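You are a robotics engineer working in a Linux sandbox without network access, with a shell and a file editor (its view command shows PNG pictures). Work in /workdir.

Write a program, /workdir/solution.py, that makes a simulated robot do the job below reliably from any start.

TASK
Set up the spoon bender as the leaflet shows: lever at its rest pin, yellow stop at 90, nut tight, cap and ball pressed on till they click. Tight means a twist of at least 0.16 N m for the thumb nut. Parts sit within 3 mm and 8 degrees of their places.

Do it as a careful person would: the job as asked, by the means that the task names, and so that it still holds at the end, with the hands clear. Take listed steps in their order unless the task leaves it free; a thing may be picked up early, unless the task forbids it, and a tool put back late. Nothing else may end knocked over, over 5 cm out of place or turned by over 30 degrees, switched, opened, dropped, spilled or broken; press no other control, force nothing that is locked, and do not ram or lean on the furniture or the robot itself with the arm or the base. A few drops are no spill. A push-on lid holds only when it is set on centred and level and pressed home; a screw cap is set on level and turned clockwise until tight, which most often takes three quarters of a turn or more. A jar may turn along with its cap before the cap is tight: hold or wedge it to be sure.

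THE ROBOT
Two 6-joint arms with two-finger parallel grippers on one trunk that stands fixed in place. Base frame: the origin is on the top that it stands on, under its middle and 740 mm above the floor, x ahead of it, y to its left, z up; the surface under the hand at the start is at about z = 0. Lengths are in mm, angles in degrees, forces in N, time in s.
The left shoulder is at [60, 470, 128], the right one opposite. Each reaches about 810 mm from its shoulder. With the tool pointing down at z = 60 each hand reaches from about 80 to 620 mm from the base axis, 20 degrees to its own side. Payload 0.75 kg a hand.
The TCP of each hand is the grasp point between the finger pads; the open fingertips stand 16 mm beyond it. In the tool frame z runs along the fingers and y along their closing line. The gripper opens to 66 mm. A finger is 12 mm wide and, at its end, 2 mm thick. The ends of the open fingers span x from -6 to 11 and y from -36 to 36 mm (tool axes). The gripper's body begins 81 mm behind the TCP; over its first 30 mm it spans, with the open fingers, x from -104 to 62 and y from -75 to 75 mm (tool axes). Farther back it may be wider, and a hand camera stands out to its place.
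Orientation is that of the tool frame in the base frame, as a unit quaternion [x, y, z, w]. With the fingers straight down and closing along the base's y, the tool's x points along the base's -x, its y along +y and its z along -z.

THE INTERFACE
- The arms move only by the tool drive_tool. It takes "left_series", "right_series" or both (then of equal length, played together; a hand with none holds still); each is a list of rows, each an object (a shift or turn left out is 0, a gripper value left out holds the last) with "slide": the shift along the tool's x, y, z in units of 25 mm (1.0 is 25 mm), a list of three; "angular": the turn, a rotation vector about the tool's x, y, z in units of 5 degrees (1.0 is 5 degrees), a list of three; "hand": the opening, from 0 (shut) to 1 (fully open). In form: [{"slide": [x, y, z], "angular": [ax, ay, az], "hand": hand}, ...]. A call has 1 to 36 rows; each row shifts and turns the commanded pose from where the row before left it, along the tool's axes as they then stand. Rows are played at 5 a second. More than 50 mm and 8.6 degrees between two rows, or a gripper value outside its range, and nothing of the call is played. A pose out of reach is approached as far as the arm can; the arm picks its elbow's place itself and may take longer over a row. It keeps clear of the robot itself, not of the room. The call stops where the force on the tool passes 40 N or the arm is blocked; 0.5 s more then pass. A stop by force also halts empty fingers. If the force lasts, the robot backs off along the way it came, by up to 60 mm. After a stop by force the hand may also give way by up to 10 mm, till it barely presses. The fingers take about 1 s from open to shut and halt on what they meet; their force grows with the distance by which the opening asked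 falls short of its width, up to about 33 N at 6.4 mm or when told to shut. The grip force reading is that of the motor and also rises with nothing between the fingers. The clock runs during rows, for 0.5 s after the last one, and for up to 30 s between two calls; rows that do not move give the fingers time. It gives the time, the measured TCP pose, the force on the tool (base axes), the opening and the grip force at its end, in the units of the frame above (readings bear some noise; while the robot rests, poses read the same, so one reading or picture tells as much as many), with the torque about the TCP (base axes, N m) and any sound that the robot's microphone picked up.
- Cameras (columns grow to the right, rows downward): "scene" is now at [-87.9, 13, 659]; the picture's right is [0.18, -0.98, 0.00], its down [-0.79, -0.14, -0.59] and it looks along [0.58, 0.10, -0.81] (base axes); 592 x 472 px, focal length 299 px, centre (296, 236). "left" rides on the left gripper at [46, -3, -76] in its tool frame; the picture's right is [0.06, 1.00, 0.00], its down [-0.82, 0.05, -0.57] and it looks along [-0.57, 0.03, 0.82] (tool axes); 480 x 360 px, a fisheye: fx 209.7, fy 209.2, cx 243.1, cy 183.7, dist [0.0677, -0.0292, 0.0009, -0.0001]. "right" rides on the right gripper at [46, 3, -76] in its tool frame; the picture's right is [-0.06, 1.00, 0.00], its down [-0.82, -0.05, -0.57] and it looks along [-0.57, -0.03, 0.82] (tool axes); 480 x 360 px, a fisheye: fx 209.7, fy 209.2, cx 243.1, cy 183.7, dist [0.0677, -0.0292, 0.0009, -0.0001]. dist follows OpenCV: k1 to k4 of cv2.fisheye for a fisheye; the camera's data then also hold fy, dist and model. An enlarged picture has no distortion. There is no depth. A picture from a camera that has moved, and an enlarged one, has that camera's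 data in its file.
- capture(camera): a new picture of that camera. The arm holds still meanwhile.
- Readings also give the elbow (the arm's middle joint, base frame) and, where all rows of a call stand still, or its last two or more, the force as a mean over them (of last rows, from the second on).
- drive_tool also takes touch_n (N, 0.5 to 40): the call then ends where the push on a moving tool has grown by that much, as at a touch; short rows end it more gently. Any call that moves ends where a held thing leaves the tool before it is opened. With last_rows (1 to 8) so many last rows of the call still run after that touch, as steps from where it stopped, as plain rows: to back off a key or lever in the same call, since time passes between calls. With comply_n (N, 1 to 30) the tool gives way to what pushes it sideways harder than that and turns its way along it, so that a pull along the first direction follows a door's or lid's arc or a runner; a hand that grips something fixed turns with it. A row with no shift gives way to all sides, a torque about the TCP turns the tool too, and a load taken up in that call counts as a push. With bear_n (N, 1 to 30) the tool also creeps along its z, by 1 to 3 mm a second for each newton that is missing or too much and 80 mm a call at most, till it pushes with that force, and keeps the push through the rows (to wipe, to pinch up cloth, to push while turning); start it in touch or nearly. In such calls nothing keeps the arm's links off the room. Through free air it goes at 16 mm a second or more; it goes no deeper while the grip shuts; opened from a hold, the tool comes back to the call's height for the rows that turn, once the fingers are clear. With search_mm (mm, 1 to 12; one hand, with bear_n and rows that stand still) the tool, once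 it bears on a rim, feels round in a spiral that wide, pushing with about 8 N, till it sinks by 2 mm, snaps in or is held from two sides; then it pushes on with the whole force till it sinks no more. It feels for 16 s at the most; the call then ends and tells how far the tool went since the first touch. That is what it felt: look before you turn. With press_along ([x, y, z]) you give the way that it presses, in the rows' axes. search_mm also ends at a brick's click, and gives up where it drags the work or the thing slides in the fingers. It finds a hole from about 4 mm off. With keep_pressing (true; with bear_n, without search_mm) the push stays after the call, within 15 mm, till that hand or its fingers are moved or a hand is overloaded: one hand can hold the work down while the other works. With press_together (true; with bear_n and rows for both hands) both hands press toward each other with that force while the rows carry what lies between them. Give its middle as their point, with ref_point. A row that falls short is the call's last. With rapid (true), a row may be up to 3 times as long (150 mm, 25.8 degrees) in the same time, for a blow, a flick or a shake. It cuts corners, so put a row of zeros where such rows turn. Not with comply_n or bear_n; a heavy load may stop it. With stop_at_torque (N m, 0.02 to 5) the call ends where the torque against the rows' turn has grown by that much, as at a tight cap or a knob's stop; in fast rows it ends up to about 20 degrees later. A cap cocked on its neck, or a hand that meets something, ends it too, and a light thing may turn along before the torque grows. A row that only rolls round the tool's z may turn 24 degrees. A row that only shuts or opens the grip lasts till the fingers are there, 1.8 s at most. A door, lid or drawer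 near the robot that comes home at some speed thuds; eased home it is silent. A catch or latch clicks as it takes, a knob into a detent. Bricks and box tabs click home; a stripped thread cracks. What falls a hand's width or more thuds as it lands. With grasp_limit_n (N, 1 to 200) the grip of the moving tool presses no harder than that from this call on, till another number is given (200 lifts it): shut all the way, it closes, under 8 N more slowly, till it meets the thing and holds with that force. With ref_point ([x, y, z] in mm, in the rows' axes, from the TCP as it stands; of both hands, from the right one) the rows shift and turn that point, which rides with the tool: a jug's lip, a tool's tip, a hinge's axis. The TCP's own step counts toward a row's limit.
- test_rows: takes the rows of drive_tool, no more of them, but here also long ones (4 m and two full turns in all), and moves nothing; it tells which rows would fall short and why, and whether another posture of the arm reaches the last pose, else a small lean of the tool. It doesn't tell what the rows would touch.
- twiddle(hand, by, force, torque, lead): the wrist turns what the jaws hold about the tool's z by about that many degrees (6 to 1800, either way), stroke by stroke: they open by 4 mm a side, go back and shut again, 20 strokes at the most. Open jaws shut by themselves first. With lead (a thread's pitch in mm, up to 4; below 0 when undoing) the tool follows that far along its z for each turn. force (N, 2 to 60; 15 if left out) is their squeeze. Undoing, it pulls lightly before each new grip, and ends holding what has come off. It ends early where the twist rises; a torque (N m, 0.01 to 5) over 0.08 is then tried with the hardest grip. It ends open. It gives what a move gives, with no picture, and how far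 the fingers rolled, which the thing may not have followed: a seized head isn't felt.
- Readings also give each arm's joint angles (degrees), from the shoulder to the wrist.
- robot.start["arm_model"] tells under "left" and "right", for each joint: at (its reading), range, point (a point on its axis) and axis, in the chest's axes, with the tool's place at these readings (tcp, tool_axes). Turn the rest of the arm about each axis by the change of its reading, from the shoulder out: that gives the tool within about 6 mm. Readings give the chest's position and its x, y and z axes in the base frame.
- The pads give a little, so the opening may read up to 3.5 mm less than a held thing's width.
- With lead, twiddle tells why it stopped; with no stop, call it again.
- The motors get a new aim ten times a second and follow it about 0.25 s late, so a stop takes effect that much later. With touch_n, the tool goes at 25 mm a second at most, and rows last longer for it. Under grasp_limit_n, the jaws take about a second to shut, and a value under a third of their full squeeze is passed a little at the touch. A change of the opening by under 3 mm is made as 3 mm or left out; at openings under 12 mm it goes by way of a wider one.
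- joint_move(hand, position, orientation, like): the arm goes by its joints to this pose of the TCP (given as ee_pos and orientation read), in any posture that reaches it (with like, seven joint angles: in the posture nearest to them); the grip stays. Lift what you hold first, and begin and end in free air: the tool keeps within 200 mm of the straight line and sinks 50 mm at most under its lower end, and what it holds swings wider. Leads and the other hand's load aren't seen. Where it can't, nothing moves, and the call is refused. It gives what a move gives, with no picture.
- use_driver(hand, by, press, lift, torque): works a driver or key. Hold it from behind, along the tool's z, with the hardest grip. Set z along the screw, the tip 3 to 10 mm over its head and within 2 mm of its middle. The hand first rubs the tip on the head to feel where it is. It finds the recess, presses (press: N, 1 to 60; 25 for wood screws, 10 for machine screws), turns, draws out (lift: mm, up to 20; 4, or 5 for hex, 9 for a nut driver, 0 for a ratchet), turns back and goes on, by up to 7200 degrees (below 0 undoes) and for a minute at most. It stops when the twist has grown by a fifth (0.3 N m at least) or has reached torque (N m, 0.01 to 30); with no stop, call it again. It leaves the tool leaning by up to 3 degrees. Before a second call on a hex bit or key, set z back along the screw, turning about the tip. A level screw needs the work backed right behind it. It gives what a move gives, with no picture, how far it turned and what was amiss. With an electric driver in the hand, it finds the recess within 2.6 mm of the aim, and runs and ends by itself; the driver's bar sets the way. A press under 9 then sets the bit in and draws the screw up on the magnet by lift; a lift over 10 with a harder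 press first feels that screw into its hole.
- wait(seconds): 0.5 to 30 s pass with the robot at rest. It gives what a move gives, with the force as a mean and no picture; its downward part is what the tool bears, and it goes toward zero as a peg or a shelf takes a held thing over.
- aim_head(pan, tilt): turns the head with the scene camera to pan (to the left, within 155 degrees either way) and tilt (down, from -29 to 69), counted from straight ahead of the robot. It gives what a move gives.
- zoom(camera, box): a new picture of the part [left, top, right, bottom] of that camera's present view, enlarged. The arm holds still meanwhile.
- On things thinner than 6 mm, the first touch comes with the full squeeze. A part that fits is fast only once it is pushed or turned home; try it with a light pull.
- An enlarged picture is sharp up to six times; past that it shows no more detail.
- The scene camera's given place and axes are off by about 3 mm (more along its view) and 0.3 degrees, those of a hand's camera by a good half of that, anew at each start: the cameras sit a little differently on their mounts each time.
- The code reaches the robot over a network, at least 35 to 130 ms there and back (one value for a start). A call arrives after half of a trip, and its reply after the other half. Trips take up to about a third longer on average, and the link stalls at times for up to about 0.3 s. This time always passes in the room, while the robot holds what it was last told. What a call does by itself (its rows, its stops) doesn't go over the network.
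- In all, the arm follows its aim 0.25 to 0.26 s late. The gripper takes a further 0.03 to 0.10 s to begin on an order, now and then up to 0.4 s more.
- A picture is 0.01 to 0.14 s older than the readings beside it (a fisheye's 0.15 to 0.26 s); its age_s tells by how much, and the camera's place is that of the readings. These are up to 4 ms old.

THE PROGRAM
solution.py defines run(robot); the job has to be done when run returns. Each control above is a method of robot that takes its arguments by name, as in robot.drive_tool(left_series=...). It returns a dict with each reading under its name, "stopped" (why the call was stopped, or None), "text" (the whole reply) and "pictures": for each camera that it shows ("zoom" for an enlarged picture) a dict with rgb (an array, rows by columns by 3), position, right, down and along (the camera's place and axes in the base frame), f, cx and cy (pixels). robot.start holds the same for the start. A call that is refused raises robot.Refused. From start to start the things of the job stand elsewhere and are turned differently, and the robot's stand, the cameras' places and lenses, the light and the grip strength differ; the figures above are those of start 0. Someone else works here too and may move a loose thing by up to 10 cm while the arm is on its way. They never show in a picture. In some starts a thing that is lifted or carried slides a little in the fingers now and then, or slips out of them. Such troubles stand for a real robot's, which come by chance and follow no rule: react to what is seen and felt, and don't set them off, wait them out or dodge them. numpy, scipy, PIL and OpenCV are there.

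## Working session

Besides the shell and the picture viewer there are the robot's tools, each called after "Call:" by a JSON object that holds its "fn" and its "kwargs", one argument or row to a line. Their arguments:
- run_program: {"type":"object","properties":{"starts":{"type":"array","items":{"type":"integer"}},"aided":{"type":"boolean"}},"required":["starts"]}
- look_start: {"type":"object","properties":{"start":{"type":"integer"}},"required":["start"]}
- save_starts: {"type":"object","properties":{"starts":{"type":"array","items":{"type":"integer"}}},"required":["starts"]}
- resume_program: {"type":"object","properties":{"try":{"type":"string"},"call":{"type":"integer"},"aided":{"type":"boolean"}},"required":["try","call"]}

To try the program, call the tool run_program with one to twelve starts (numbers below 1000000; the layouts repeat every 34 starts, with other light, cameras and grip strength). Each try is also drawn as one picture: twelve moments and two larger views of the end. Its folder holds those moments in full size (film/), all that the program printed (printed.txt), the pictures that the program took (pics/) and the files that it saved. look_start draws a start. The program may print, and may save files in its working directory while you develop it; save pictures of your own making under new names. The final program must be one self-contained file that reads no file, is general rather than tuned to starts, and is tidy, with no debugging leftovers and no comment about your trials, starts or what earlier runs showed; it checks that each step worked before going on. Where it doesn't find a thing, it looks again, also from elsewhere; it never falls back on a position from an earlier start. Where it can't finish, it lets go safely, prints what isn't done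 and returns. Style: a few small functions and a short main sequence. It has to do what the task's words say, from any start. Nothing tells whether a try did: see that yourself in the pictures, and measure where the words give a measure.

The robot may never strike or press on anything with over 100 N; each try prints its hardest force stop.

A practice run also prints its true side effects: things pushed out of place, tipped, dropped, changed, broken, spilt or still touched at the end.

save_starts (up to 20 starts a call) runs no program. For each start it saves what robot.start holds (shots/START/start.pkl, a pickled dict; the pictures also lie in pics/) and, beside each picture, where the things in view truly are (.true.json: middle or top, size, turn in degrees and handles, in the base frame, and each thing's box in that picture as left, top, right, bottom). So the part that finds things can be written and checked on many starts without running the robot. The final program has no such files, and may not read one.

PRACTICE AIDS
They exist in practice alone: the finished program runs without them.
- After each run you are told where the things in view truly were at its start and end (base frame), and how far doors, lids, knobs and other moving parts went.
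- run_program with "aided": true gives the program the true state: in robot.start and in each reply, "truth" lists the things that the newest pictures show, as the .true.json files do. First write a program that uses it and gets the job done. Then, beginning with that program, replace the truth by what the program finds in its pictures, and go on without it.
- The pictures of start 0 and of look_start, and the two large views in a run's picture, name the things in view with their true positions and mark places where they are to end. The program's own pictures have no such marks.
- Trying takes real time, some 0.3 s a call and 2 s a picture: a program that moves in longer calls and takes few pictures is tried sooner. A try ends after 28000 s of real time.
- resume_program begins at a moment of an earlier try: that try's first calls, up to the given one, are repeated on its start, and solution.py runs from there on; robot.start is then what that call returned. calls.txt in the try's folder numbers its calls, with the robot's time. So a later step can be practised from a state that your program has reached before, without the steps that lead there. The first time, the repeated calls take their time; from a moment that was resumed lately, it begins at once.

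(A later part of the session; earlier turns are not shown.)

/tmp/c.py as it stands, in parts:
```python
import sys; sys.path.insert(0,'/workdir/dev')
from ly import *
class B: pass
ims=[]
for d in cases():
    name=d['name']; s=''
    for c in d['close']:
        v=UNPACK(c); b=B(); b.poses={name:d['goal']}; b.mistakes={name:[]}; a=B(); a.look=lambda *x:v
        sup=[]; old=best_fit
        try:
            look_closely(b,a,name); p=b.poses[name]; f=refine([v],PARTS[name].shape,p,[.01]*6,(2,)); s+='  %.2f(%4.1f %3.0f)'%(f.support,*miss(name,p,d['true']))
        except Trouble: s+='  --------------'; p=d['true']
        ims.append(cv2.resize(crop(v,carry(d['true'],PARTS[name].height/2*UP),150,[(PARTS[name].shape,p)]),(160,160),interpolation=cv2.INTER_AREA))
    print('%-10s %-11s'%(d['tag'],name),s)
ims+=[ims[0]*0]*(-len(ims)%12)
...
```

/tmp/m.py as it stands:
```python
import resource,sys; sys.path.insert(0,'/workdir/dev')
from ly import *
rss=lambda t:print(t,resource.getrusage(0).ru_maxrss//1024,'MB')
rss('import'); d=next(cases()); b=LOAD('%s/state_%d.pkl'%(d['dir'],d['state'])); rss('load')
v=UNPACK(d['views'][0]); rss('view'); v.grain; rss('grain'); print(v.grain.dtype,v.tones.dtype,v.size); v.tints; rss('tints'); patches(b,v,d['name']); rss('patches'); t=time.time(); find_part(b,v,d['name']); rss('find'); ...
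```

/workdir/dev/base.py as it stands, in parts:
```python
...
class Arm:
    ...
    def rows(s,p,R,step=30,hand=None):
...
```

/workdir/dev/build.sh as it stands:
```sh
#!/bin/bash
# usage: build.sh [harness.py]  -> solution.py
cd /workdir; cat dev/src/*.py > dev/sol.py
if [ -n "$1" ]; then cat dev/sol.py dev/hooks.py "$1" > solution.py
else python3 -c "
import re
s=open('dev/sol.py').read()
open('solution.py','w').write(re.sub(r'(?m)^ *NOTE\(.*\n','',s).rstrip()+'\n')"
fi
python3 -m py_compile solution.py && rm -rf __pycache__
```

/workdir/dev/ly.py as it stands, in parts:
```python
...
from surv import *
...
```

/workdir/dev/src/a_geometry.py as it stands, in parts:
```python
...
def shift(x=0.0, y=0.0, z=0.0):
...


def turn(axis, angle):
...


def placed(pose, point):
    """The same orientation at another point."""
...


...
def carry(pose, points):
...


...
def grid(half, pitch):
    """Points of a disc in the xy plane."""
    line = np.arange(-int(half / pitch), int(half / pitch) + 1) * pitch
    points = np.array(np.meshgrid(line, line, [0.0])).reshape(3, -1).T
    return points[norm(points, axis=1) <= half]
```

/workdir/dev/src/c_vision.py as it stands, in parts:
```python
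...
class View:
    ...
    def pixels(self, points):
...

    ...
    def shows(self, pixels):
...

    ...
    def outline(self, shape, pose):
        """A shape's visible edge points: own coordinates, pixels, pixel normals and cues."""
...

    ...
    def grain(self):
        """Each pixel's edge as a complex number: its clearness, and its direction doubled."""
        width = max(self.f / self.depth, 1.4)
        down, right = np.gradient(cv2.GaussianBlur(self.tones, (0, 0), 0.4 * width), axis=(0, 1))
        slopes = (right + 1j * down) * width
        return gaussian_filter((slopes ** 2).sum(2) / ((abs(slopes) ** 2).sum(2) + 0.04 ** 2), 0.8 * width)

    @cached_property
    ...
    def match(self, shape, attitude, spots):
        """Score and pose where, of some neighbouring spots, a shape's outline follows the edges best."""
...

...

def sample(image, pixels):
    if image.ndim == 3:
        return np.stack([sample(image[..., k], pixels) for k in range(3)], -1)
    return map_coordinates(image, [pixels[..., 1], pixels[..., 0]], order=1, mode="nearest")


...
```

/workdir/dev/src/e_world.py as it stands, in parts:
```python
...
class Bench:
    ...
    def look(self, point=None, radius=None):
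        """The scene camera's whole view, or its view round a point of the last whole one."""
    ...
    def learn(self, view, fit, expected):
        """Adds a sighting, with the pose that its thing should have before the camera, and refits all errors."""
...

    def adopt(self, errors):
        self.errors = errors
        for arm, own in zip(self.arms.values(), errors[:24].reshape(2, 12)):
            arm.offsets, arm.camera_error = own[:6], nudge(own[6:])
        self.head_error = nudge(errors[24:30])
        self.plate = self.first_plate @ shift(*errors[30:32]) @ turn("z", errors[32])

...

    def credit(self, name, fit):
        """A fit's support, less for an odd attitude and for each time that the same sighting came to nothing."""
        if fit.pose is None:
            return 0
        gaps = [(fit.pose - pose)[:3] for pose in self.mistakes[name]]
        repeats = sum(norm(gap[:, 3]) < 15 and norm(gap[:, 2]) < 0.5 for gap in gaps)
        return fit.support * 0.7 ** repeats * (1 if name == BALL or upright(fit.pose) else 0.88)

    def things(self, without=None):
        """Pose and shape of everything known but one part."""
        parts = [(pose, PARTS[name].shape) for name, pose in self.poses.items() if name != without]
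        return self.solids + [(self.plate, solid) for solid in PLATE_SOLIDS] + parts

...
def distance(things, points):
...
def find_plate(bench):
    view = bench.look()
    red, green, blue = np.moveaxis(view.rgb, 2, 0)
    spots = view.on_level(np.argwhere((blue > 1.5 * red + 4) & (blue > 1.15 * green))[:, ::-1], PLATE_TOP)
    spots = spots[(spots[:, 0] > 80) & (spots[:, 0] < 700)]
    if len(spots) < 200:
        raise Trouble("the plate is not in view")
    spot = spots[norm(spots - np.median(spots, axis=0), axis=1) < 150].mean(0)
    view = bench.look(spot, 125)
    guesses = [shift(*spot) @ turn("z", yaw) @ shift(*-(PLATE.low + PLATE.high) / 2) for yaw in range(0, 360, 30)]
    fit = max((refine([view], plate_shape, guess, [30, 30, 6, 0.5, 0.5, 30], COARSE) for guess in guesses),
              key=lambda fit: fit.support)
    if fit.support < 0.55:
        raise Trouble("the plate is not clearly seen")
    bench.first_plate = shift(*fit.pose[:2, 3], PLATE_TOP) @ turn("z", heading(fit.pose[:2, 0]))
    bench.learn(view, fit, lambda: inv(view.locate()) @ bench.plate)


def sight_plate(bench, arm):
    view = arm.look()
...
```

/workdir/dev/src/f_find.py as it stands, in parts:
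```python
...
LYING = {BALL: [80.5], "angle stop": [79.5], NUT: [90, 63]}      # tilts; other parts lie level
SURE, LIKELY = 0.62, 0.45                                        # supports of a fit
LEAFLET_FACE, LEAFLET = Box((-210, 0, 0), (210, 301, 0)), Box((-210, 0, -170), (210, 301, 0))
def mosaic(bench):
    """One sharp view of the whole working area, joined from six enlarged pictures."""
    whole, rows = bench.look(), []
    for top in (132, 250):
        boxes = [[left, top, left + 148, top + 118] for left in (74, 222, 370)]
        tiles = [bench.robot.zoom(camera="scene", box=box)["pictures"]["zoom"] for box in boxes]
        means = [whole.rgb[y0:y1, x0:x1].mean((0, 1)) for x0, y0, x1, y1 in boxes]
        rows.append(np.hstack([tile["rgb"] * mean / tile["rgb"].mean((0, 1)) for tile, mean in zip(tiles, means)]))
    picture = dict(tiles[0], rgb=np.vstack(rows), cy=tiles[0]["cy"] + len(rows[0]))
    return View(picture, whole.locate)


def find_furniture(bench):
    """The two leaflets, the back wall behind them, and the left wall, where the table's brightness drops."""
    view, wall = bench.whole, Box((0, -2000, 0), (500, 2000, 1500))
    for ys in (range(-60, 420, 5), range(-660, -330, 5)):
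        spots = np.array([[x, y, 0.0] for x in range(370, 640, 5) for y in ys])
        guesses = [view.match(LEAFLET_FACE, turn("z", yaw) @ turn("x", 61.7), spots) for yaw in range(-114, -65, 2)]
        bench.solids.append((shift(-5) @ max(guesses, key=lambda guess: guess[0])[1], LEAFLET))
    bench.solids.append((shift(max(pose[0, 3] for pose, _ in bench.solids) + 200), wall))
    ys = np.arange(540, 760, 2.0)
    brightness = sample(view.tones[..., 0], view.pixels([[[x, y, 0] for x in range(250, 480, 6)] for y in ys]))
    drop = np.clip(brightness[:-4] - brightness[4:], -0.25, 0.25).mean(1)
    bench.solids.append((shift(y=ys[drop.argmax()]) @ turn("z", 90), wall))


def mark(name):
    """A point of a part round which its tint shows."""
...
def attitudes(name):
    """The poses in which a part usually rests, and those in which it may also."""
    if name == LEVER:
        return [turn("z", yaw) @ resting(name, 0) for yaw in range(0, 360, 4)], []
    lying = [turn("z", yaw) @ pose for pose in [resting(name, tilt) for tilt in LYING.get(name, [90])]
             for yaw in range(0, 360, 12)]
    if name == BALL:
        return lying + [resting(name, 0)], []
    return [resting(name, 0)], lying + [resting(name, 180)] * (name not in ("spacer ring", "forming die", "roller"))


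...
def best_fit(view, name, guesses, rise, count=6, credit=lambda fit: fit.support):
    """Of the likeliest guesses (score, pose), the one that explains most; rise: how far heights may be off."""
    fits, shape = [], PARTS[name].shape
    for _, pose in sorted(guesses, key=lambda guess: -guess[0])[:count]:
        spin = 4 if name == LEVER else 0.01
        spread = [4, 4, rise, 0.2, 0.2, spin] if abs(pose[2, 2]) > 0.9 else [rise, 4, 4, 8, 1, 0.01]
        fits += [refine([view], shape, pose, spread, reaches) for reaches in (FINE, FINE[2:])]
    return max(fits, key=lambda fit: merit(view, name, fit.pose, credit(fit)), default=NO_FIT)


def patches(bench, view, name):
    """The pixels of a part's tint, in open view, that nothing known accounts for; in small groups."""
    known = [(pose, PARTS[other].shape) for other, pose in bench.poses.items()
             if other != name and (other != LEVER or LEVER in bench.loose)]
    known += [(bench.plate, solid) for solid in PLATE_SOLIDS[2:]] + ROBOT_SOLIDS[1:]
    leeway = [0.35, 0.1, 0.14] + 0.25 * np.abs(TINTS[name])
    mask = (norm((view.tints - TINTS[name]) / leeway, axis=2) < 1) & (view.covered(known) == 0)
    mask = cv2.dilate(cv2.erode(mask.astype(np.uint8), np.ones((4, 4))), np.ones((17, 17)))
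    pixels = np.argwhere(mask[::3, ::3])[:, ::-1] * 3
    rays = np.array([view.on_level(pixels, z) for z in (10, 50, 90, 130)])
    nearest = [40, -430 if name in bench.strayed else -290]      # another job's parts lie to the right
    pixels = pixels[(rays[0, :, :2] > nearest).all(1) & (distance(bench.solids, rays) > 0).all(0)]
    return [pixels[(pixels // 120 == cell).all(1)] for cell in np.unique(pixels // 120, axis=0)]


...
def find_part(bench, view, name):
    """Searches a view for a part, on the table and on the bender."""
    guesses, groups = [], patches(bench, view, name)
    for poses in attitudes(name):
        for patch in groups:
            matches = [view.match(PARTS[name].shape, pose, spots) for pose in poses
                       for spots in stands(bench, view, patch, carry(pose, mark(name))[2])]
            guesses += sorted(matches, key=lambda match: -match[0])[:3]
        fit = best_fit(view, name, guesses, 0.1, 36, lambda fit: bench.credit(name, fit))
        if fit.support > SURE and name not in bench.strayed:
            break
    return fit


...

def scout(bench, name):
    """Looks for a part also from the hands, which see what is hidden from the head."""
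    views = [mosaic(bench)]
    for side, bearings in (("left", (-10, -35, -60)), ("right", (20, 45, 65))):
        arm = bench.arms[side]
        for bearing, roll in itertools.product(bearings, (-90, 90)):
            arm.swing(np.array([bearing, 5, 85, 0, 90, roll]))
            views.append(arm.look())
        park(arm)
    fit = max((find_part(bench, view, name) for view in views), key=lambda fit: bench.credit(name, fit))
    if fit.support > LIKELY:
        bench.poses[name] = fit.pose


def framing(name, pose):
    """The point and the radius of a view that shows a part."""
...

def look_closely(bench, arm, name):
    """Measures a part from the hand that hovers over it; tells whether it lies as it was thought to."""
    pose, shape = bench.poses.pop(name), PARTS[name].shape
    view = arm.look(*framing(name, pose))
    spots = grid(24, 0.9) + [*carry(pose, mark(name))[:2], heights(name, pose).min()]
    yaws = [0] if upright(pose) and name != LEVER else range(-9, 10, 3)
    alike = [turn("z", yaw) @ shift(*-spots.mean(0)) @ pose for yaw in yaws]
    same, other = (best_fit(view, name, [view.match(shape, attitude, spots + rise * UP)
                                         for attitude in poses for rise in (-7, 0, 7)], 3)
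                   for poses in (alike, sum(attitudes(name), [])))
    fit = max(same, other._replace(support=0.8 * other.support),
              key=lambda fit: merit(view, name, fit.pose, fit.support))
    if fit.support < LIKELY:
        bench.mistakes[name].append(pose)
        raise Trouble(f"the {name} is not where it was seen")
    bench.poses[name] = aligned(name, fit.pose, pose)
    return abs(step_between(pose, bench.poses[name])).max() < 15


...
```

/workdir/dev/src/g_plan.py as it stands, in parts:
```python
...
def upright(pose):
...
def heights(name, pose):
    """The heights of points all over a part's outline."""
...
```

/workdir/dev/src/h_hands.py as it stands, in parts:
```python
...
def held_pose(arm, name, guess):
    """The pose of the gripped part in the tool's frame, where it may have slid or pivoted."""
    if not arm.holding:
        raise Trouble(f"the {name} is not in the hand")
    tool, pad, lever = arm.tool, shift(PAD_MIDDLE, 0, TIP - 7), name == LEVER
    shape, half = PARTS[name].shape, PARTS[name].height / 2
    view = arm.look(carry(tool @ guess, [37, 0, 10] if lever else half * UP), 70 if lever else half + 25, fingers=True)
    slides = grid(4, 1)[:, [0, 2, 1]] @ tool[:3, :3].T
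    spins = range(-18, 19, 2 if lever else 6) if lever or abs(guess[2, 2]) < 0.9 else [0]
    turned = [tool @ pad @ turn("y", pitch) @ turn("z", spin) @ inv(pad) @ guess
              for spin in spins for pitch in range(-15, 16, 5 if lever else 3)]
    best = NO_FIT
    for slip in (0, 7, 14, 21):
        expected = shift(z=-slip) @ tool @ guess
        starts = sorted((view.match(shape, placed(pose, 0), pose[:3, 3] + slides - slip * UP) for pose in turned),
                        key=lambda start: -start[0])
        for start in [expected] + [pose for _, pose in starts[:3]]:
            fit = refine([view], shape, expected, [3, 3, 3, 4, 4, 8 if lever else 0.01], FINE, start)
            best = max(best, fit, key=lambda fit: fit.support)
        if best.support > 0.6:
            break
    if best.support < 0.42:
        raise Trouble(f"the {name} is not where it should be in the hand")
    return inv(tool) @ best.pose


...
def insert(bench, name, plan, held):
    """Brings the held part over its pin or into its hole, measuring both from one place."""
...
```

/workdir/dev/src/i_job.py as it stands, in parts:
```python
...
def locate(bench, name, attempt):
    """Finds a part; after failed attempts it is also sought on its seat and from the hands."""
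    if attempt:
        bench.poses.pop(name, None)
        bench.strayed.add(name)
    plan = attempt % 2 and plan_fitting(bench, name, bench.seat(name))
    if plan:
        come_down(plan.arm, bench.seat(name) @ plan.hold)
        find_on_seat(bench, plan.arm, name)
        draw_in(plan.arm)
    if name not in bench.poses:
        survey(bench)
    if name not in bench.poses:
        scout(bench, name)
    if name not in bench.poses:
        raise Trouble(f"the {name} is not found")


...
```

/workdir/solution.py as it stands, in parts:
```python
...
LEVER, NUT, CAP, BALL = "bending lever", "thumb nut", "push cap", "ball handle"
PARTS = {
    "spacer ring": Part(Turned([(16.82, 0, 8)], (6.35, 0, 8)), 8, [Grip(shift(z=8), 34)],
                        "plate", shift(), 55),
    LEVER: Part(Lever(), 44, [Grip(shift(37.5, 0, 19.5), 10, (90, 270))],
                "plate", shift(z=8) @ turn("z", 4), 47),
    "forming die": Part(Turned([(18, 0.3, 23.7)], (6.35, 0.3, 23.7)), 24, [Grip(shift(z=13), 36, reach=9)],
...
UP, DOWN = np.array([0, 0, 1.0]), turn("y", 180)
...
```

View /workdir/view/a.png

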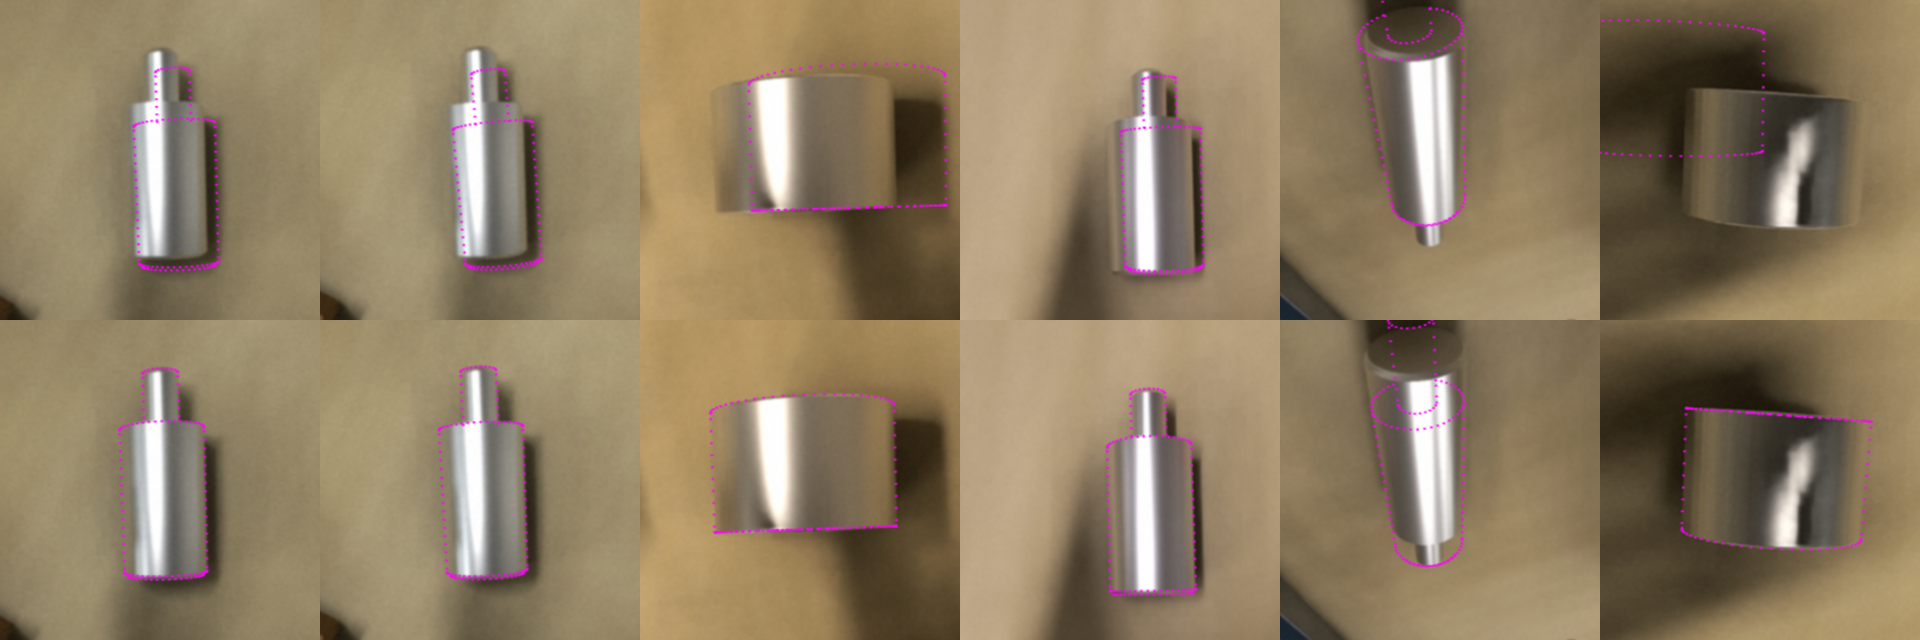

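```bash
cd /workdir; export OMP_NUM_THREADS=1 OPENBLAS_NUM_THREADS=1; cp -r dev/src /tmp/src_final1; python3 - <<'E'
import sys; sys.path.insert(0,'dev'); from ed import *
sub('a_geometry.py','''    return points[norm(points, axis=1) <= half]
''','''    return points[norm(points, axis=1) <= half]


def grouped(points, size):
    """Points in groups, one for each square of that size."""
    squares = points[:, :2] // size
    return [points[(squares == square).all(1)] for square in np.unique(squares, axis=0)]
''')
sub('c_vision.py','''        down, right = np.gradient(cv2.GaussianBlur(self.tones, (0, 0), 0.4 * width), axis=(0, 1))
        slopes = (right + 1j * down) * width
        return gaussian_filter((slopes ** 2).sum(2) / ((abs(slopes) ** 2).sum(2) + 0.04 ** 2), 0.8 * width)
''','''        doubled, strength = 0, (0.04 / width) ** 2
        for tone in cv2.split(self.tones):
            down, right = np.gradient(cv2.GaussianBlur(tone, (0, 0), 0.4 * width))
            doubled += (right + 1j * down) ** 2
            strength += right ** 2 + down ** 2
        return gaussian_filter(doubled / strength, 0.8 * width)
''')
sub('c_vision.py','''        width = max(self.f / self.depth, 1.4)
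''','''        width = float(max(self.f / self.depth, 1.4))
''')
sub('c_vision.py','''def sample(image, pixels):''','''def likeliest(matches, count):
    """The poses that score best."""
    return sorted(matches, key=lambda match: -match[0])[:count]


def sample(image, pixels):''')
sub('c_vision.py','''    """The poses that score best."""''','''    """The best few of some matches (score, pose)."""''')
# sightings keep no pictures
sub('e_world.py','''    def adopt(self, errors):''','''    def learn_from_plate(self, view, fit):
        locate = view.locate
        self.learn(view, fit, lambda: inv(locate()) @ self.plate)

    def adopt(self, errors):''')
sub('e_world.py','''    bench.learn(view, fit, lambda: inv(view.locate()) @ bench.plate)


def sight_plate''','''    bench.learn_from_plate(view, fit)


def sight_plate''')
sub('e_world.py','''        bench.learn(view, fit, lambda: inv(view.locate()) @ bench.plate)
''','''        bench.learn_from_plate(view, fit)
''')
cut('e_world.py','    def credit(self, name, fit):','    def things(','''    def repeats(self, name, pose):
        """How often a sighting of a part in this pose has come to nothing."""
        gaps = [(pose - mistake)[:3] for mistake in self.mistakes[name]]
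        return sum(norm(gap[:, 3]) < 15 and norm(gap[:, 2]) < 0.5 for gap in gaps)

    def credit(self, name, fit):
        """A fit's support, less for an odd attitude and for repeats."""
        if fit.pose is None:
            return 0
        return fit.support * 0.7 ** self.repeats(name, fit.pose) * (1 if name == BALL or upright(fit.pose) else 0.88)

''')
sub('f_find.py','''SURE, LIKELY = ''','''EITHER_WAY = ("spacer ring", "forming die", "roller")            # alike at both ends
SURE, LIKELY = ''')
sub('f_find.py','(name not in ("spacer ring", "forming die", "roller"))','(name not in EITHER_WAY)')
sub('f_find.py','''        rows.append(np.hstack([tile["rgb"] * mean / tile["rgb"].mean((0, 1)) for tile, mean in zip(tiles, means)]))
''','''        gains = [np.float32(mean / tile["rgb"].mean((0, 1))) for tile, mean in zip(tiles, means)]
        rows.append(np.hstack([tile["rgb"] * gain for tile, gain in zip(tiles, gains)]))
''')
sub('f_find.py','''        bench.solids.append((shift(-5) @ max(guesses, key=lambda guess: guess[0])[1], LEAFLET))''','''        bench.solids.append((shift(-5) @ likeliest(guesses, 1)[0][1], LEAFLET))''')
sub('f_find.py','sorted(guesses, key=lambda guess: -guess[0])[:count]','likeliest(guesses, count)')
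sub('f_find.py','''    pixels = pixels[(rays[0, :, :2] > nearest).all(1) & (distance(bench.solids, rays) > 0).all(0)]
    return [pixels[(pixels // 120 == cell).all(1)] for cell in np.unique(pixels // 120, axis=0)]
''','''    return grouped(pixels[(rays[0, :, :2] > nearest).all(1) & (distance(bench.solids, rays) > 0).all(0)], 120)
''')
sub('f_find.py','sorted(matches, key=lambda match: -match[0])[:3]','likeliest(matches, 3)')
sub('f_find.py','''def scout(bench, name):''','''def backing(bench, views, name, pose):
    """How well all the views that should show a part in this pose bear it out."""
    supports, shape = [0.35, 0.35], PARTS[name].shape
    for view in views:
        sight_line = np.linspace(framing(name, pose)[0], view.pose[:3, 3], 60)[1:]
        if view.shows(view.outline(shape, pose)[1]).mean() > 0.7 and bench.gaps(sight_line, name).min() > 0:
            guess = view.match(shape, placed(pose, 0), grid(9, 1) + pose[:3, 3])
            supports.append(best_fit(view, name, [guess], 0.1).support)
    return np.mean(supports) * 0.9 ** bench.repeats(name, pose)


def scout(bench, name):''')
sub('f_find.py','''    fit = max((find_part(bench, view, name) for view in views), key=lambda fit: bench.credit(name, fit))
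    if fit.support > LIKELY:
        bench.poses[name] = fit.pose
''','''    poses = [find_part(bench, view, name).pose for view in views] + bench.mistakes[name]
    for score, pose in likeliest([(backing(bench, views, name, pose), pose) for pose in poses if pose is not None], 1):
        if score > LIKELY:
            bench.poses[name] = pose
''')
cut('f_find.py','def look_closely(','    fit = max(same','''def much_like(name, pose):
    """Poses that a view from afar does not tell from this one: turned a little, or lying end for end."""
    yaws = [0] if upright(pose) and name != LEVER else range(-9, 10, 3)
    flips = [0] if upright(pose) or name in EITHER_WAY else [0, 180]
    middle = shift(*framing(name, pose)[0])
    return [middle @ turn("z", yaw + flip) @ inv(middle) @ pose for yaw in yaws for flip in flips]


def look_closely(bench, arm, name):
    """Measures a part from the hand that hovers over it; tells whether it lies as it was thought to."""
    pose = bench.poses.pop(name)
    view = arm.look(*framing(name, pose))
    spots = grid(24, 0.9) + [*carry(pose, mark(name))[:2], heights(name, pose).min()]

    def matches(poses, group):
        return [view.match(PARTS[name].shape, pose, group + rise * UP) for pose in poses for rise in (-7, 0, 7)]

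    alike = shift(*-spots.mean(0)) @ much_like(name, pose)
    guesses = [guess for group in grouped(spots, 8) for guess in likeliest(matches(alike, group), 2)]
    same = best_fit(view, name, guesses, 3, 40)
    other = best_fit(view, name, matches(sum(attitudes(name), []), spots), 3)
''')
sub('g_plan.py','''        starts = sorted((view.match(shape, placed(pose, 0), pose[:3, 3] + slides - slip * UP) for pose in turned),
                        key=lambda start: -start[0])
        for start in [expected] + [pose for _, pose in starts[:3]]:
''','''''') if False else None
sub('h_hands.py','''        starts = sorted((view.match(shape, placed(pose, 0), pose[:3, 3] + slides - slip * UP) for pose in turned),
                        key=lambda start: -start[0])
        for start in [expected] + [pose for _, pose in starts[:3]]:
''','''        matches = [view.match(shape, placed(pose, 0), pose[:3, 3] + slides - slip * UP) for pose in turned]
        for start in [expected] + [pose for _, pose in likeliest(matches, 3)]:
''')
sub('i_job.py','''    if name not in bench.poses:
        scout(bench, name)''','''    if name not in bench.poses or len(bench.mistakes[name]) > 1:
        scout(bench, name)''')
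E
dev/build.sh; python3 dev/lint.py; sed -n '/^def look_closely/,/^def sight_lever/p' solution.py; python3 /tmp/m.py; time python3 /tmp/c.py
```

```text
unused def run
undefined set() lines 1486
def look_closely(bench, arm, name):
    """Measures a part from the hand that hovers over it; tells whether it lies as it was thought to."""
    pose = bench.poses.pop(name)
    view = arm.look(*framing(name, pose))
    spots = grid(24, 0.9) + [*carry(pose, mark(name))[:2], heights(name, pose).min()]

    def matches(poses, group):
        return [view.match(PARTS[name].shape, pose, group + rise * UP) for pose in poses for rise in (-7, 0, 7)]

    alike = shift(*-spots.mean(0)) @ much_like(name, pose)
    guesses = [guess for group in grouped(spots, 8) for guess in likeliest(matches(alike, group), 2)]
    same = best_fit(view, name, guesses, 3, 40)
    other = best_fit(view, name, matches(sum(attitudes(name), []), spots), 3)
    fit = max(same, other._replace(support=0.8 * other.support),
              key=lambda fit: merit(view, name, fit.pose, fit.support))
    if fit.support < LIKELY:
        bench.mistakes[name].append(pose)
        raise Trouble(f"the {name} is not where it was seen")
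    bench.poses[name] = aligned(name, fit.pose, pose)
    return abs(step_between(pose, bench.poses[name])).max() < 15


def sight_lever(bench, views, plate):
import 98 MB
load 103 MB
view 187 MB
grain 247 MB
complex64 float32 [1776  944]
tints 248 MB
patches 325 MB
find 326 MB
6.575811862945557
start24/0  tall stop     0.79( 3.1   1)  0.80( 3.9   0)  0.62( 4.0   1)  0.59( 2.6   1)
start24/1  tall stop     0.54( 2.0   1)  0.66( 4.7   1)  0.71( 2.7   1)  0.57( 1.7   1)
start24/3  roller        0.91( 3.0   1)  0.98( 4.5   1)  0.91( 3.5   1)  0.87( 4.9   1)
start24/4  tall stop     0.68( 1.1   0)  0.61( 1.6   1)  0.73( 0.6   0)  0.60( 2.9   1)
start35/0  tall stop     0.77( 2.8   1)  0.80( 3.1   1)  0.85( 3.2   1)  0.74( 4.0   3)
start35/1  tall stop     0.84( 1.6   0)  0.74( 3.9   1)  0.76( 2.6   0)  0.69( 4.8   3)
start35/2  forming die   0.74( 2.6   1)  0.79( 3.4   1)  0.53( 5.1   3)  0.80( 3.5   1)
start35/3  roller        0.75( 2.3   1)  0.89( 2.2   1)  0.90( 2.3   1)  0.81( 3.5   1)
start35/4  tall stop     0.82( 2.7   1)  0.80( 4.0   0)  0.56(13.0 179)  0.78( 2.5   1)
start41/0  tall stop     0.58(21.5 178)  0.70( 7.2   1)  0.55(17.6 177)  0.82( 3.6   1)
start41/1  tall stop     0.81( 7.5   0)  0.82( 6.7   1)  0.72( 7.3   0)  0.76( 6.6   1)
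start41/2  forming die   0.56( 7.4   3)  0.83( 7.5   1)  0.61( 6.2   1)  0.82( 3.2   1)
start41/3  roller        0.83( 5.3   4)  0.60( 6.9   5)  0.89( 9.2   4)  0.67( 7.1   5)
start41/4  tall stop     0.75( 5.0   0)  0.82( 4.9   0)  0.63(20.6 176)  0.66( 7.9   2)
start49/0  tall stop     0.76( 7.1   0)  0.52( 6.5   2)  0.70( 8.0   0)  0.65( 3.9   3)
start58/1  tall stop     0.77( 2.3 179)  0.72( 4.8 180)  0.70( 3.7 179)  0.81( 1.3 180)
start58/2  forming die   0.83( 4.1   2)  0.78( 2.5   1)  0.73( 2.8   2)  0.61( 3.2   1)
start58/3  roller        0.68( 2.6   2)  0.95( 3.7   1)  0.77( 2.6   1)  0.70( 1.8   0)
start92/2  forming die   0.54( 4.4   3)  0.55( 2.9   1)  0.96( 2.7   0)  0.89( 2.2   0)
start92/3  roller        0.73( 1.8   1)  0.67( 3.6   4)  0.96( 3.2   1)  0.95( 2.1   1)
real	5m37.365s
user	5m28.223s
sys	0m5.086s
```

```bash
cd /workdir; ls; wc -l dev/src/*; cat dev/build.sh; cat /tmp/c.py
```

```text
dev
pics
runs
shots
solution.py
start0
view
   90 dev/src/a_geometry.py
  173 dev/src/b_shapes.py
  139 dev/src/c_vision.py
  186 dev/src/d_arm.py
  166 dev/src/e_world.py
  245 dev/src/f_find.py
  157 dev/src/g_plan.py
  141 dev/src/h_hands.py
  197 dev/src/i_job.py
 1494 total
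#!/bin/bash
# usage: build.sh [harness.py]  -> solution.py
cd /workdir; cat dev/src/*.py > dev/sol.py
if [ -n "$1" ]; then cat dev/sol.py dev/hooks.py "$1" > solution.py
else python3 -c "
import re
s=open('dev/sol.py').read()
open('solution.py','w').write(re.sub(r'(?m)^ *NOTE\(.*\n','',s).rstrip()+'\n')"
fi
python3 -m py_compile solution.py && rm -rf __pycache__
import sys; sys.path.insert(0,'/workdir/dev')
from ly import *
class B: pass
ims=[]
for d in cases():
    name=d['name']; s=''
    for c in d['close']:
        v=UNPACK(c); b=B(); b.poses={name:d['goal']}; b.mistakes={name:[]}; a=B(); a.look=lambda *x:v
        sup=[]; old=best_fit
        try:
            look_closely(b,a,name); p=b.poses[name]; f=refine([v],PARTS[name].shape,p,[.01]*6,(2,)); s+='  %.2f(%4.1f %3.0f)'%(f.support,*miss(name,p,d['true']))
        except Trouble: s+='  --------------'; p=d['true']
        ims.append(cv2.resize(crop(v,carry(d['true'],PARTS[name].height/2*UP),150,[(PARTS[name].shape,p)]),(160,160),interpolation=cv2.INTER_AREA))
    print('%-10s %-11s'%(d['tag'],name),s)
ims+=[ims[0]*0]*(-len(ims)%12)
cv2.imwrite('view/a.png',np.vstack([np.hstack(ims[k:k+12]) for k in range(0,len(ims),12)])[...,::-1])
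```

```bash
cd /workdir; cat dev/src/c_vision.py
```

```text
# ---------------------------------------------------------------- measuring in pictures

Fit = namedtuple("Fit", "pose support weight")     # support: the share of the outline that is seen
NO_FIT = Fit(None, 0, None)
# A tint is lightness, red against green and blue against green, all as logarithms.
TINT_AXES = np.array([[1 / 3, 1, 0], [1 / 3, -1, -1], [1 / 3, 0, 1]], np.float32)


def camera_pose(picture):
    pose = shift(*picture["position"])
    axes = np.column_stack([picture[key] for key in ("right", "down", "along")])
    pose[:3, :3] = Rotation.from_matrix(axes).as_matrix()
    return pose


class View:
    """An undistorted picture; `locate` tells its camera's pose by the errors known at the time."""

    def __init__(self, picture, locate, depth=750):
        self.locate, self.pose, self.f, self.depth = locate, locate(), picture["f"], depth
        self.centre = np.array([picture["cx"], picture["cy"]]) - 0.5
        self.rgb = cv2.GaussianBlur(picture["rgb"].astype(np.float32), (0, 0), 0.9)
        self.size = np.array(self.rgb.shape[1::-1])
        red, _, blue = np.moveaxis(self.rgb, 2, 0)
        self.cues = {BLUE: np.log(np.maximum(blue - red, 0) + 12) / 2, LIGHT: np.log(blue + 8)}
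        self.tones = np.log(self.rgb + 12)
        self.clear = np.pad(np.ones(self.size[::-1] - 8, bool), 4)

    def pixels(self, points):
        local = carry(inv(self.pose), points)
        return local[..., :2] / np.maximum(local[..., 2:], 1) * self.f + self.centre

    def cells(self, pixels):
        x, y = np.moveaxis(np.clip(pixels + 0.5, 0, self.size - 1).astype(int), -1, 0)
        return y, x

    def shows(self, pixels):
        return self.clear[self.cells(pixels)]

    def on_level(self, pixels, z):
        """Where the rays through these pixels meet a level plane."""
        flat = (np.asarray(pixels, float) - self.centre) / self.f
        rays = np.insert(flat, 2, 1, axis=-1) @ self.pose[:3, :3].T
        return self.pose[:3, 3] + rays * (z - self.pose[2, 3]) / np.minimum(rays[..., 2:], -1e-3)

    def outline(self, shape, pose):
        """A shape's visible edge points: own coordinates, pixels, pixel normals and cues."""
        points, tangents, cues = shape(carry(inv(pose), self.pose[:3, 3]))
        pixels = self.pixels(carry(pose, points))
        along = self.pixels(carry(pose, points + 0.1 * tangents)) - pixels
        normals = along[:, ::-1] * [1, -1] / (norm(along, axis=1, keepdims=True) + 1e-9)
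        return points, pixels, normals, cues

    @cached_property
    def grain(self):
        """Each pixel's edge as a complex number: its clearness, and its direction doubled."""
        width = float(max(self.f / self.depth, 1.4))
        doubled, strength = 0, (0.04 / width) ** 2
        for tone in cv2.split(self.tones):
            down, right = np.gradient(cv2.GaussianBlur(tone, (0, 0), 0.4 * width))
            doubled += (right + 1j * down) ** 2
            strength += right ** 2 + down ** 2
        return gaussian_filter(doubled / strength, 0.8 * width)

    @cached_property
    def tints(self):
        """Each pixel's tint against the table's, which fills most of the working area."""
        pixels = self.pixels(grid(250, 10) + [300, 100, 0])
        pixels = pixels[self.shows(pixels)]
        table = sample(self.tones, pixels) if len(pixels) else self.tones[self.clear]
        return (self.tones - np.median(table, axis=0)) @ TINT_AXES

    def match(self, shape, attitude, spots):
        """Score and pose where, of some neighbouring spots, a shape's outline follows the edges best."""
        points, _, normals, _ = self.outline(shape, shift(*spots.mean(0)) @ attitude)
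        cells = self.cells(self.pixels(carry(attitude, points[::2]) + spots[:, None]))
        scores = (((self.grain[cells] * (normals[::2] @ [1, -1j]) ** 2).real - 0.1) * self.clear[cells]).sum(1)
        return scores.max(), shift(*spots[scores.argmax()]) @ attitude

    def covered(self, things):
        """The mask of the pixels that these things (pose, shape) fill."""
        mask = np.zeros(self.rgb.shape[:2], np.uint8)
        for pose, shape in things:
            pixels = np.clip(self.outline(shape, pose)[1], -9000, 9000)
            cv2.fillConvexPoly(mask, cv2.convexHull(pixels.astype(np.int32)), 1)
        return mask


def likeliest(matches, count):
    """The best few of some matches (score, pose)."""
    return sorted(matches, key=lambda match: -match[0])[:count]


def sample(image, pixels):
    if image.ndim == 3:
        return np.stack([sample(image[..., k], pixels) for k in range(3)], -1)
    return map_coordinates(image, [pixels[..., 1], pixels[..., 0]], order=1, mode="nearest")


def nearest_edges(view, pixels, normals, cues, reach):
    """For each point: how far along its normal the likeliest edge lies, and whether there is one."""
    steps = np.arange(-reach - 3, reach + 3.1, 0.5)
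    line = pixels[:, None] + steps[:, None] * normals[:, None]
    tones, colours = sample(view.tones, line), sample(view.rgb, line)
    strength = norm(tones[:, 4:] - tones[:, :-4], axis=2) * 2
    for cue, image in view.cues.items():
        profile = sample(image, line[cues == cue])
        strength[cues == cue] = profile[:, 4:] - profile[:, :-4]
    steps, rows = steps[2:-2], np.arange(len(pixels))
    peak = (strength >= np.roll(strength, 1, 1)) & (strength >= np.roll(strength, -1, 1))
    merit = peak * np.sqrt(np.clip(strength, 0, 0.8)) * np.exp(-0.5 * (steps / reach) ** 2)
    best = merit[:, 4:-4].argmax(1) + 4
    near = best[:, None] + np.arange(-3, 4)
    slope = norm(colours[:, 3:-1] - colours[:, 1:-3], axis=2)[rows[:, None], near] ** 4 + 1e-9
    found = peak[rows, best] & (strength[rows, best] > 0.13) & view.shows(pixels)
    return (slope * steps[near]).sum(1) / slope.sum(1), found


def refine(views, shape, guess, spread, reaches=(4, 3, 2, 2), start=None):
    """Pulls a shape onto the edges in the views; spread says how far each of its axes may give."""
    pose, prior = guess if start is None else start, np.diag(np.asarray(spread, float) ** -2)
    for reach in reaches:
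        slopes, gaps, shown = [], [], 0
        for view in views:
            points, pixels, normals, cues = view.outline(shape, pose)
            gap, found = nearest_edges(view, pixels, normals, cues, reach)
            moved = [view.pixels(carry(pose @ nudge(step), points)) for step in np.eye(6) * 0.01]
            slopes.append((((moved - pixels) * normals).sum(2).T * 100)[found])
            gaps.append(gap[found])
            shown += view.shows(pixels).sum()
        slopes, gaps, step = np.vstack(slopes), np.concatenate(gaps), np.zeros(6)
        for scale in np.geomspace(reach, max(0.6, reach / 5), 8):
            trust = (1 + ((gaps - slopes @ step) / scale) ** 2) ** -2 / (2 * scale) ** 2
            weight = slopes.T @ (slopes * trust[:, None])
            step = np.linalg.solve(weight + prior, slopes.T @ (trust * gaps) - prior @ step_between(guess, pose))
        pose = pose @ nudge(step)
    return Fit(pose, (abs(gaps - slopes @ step) < 1).sum() / max(shown, 40), weight)
```

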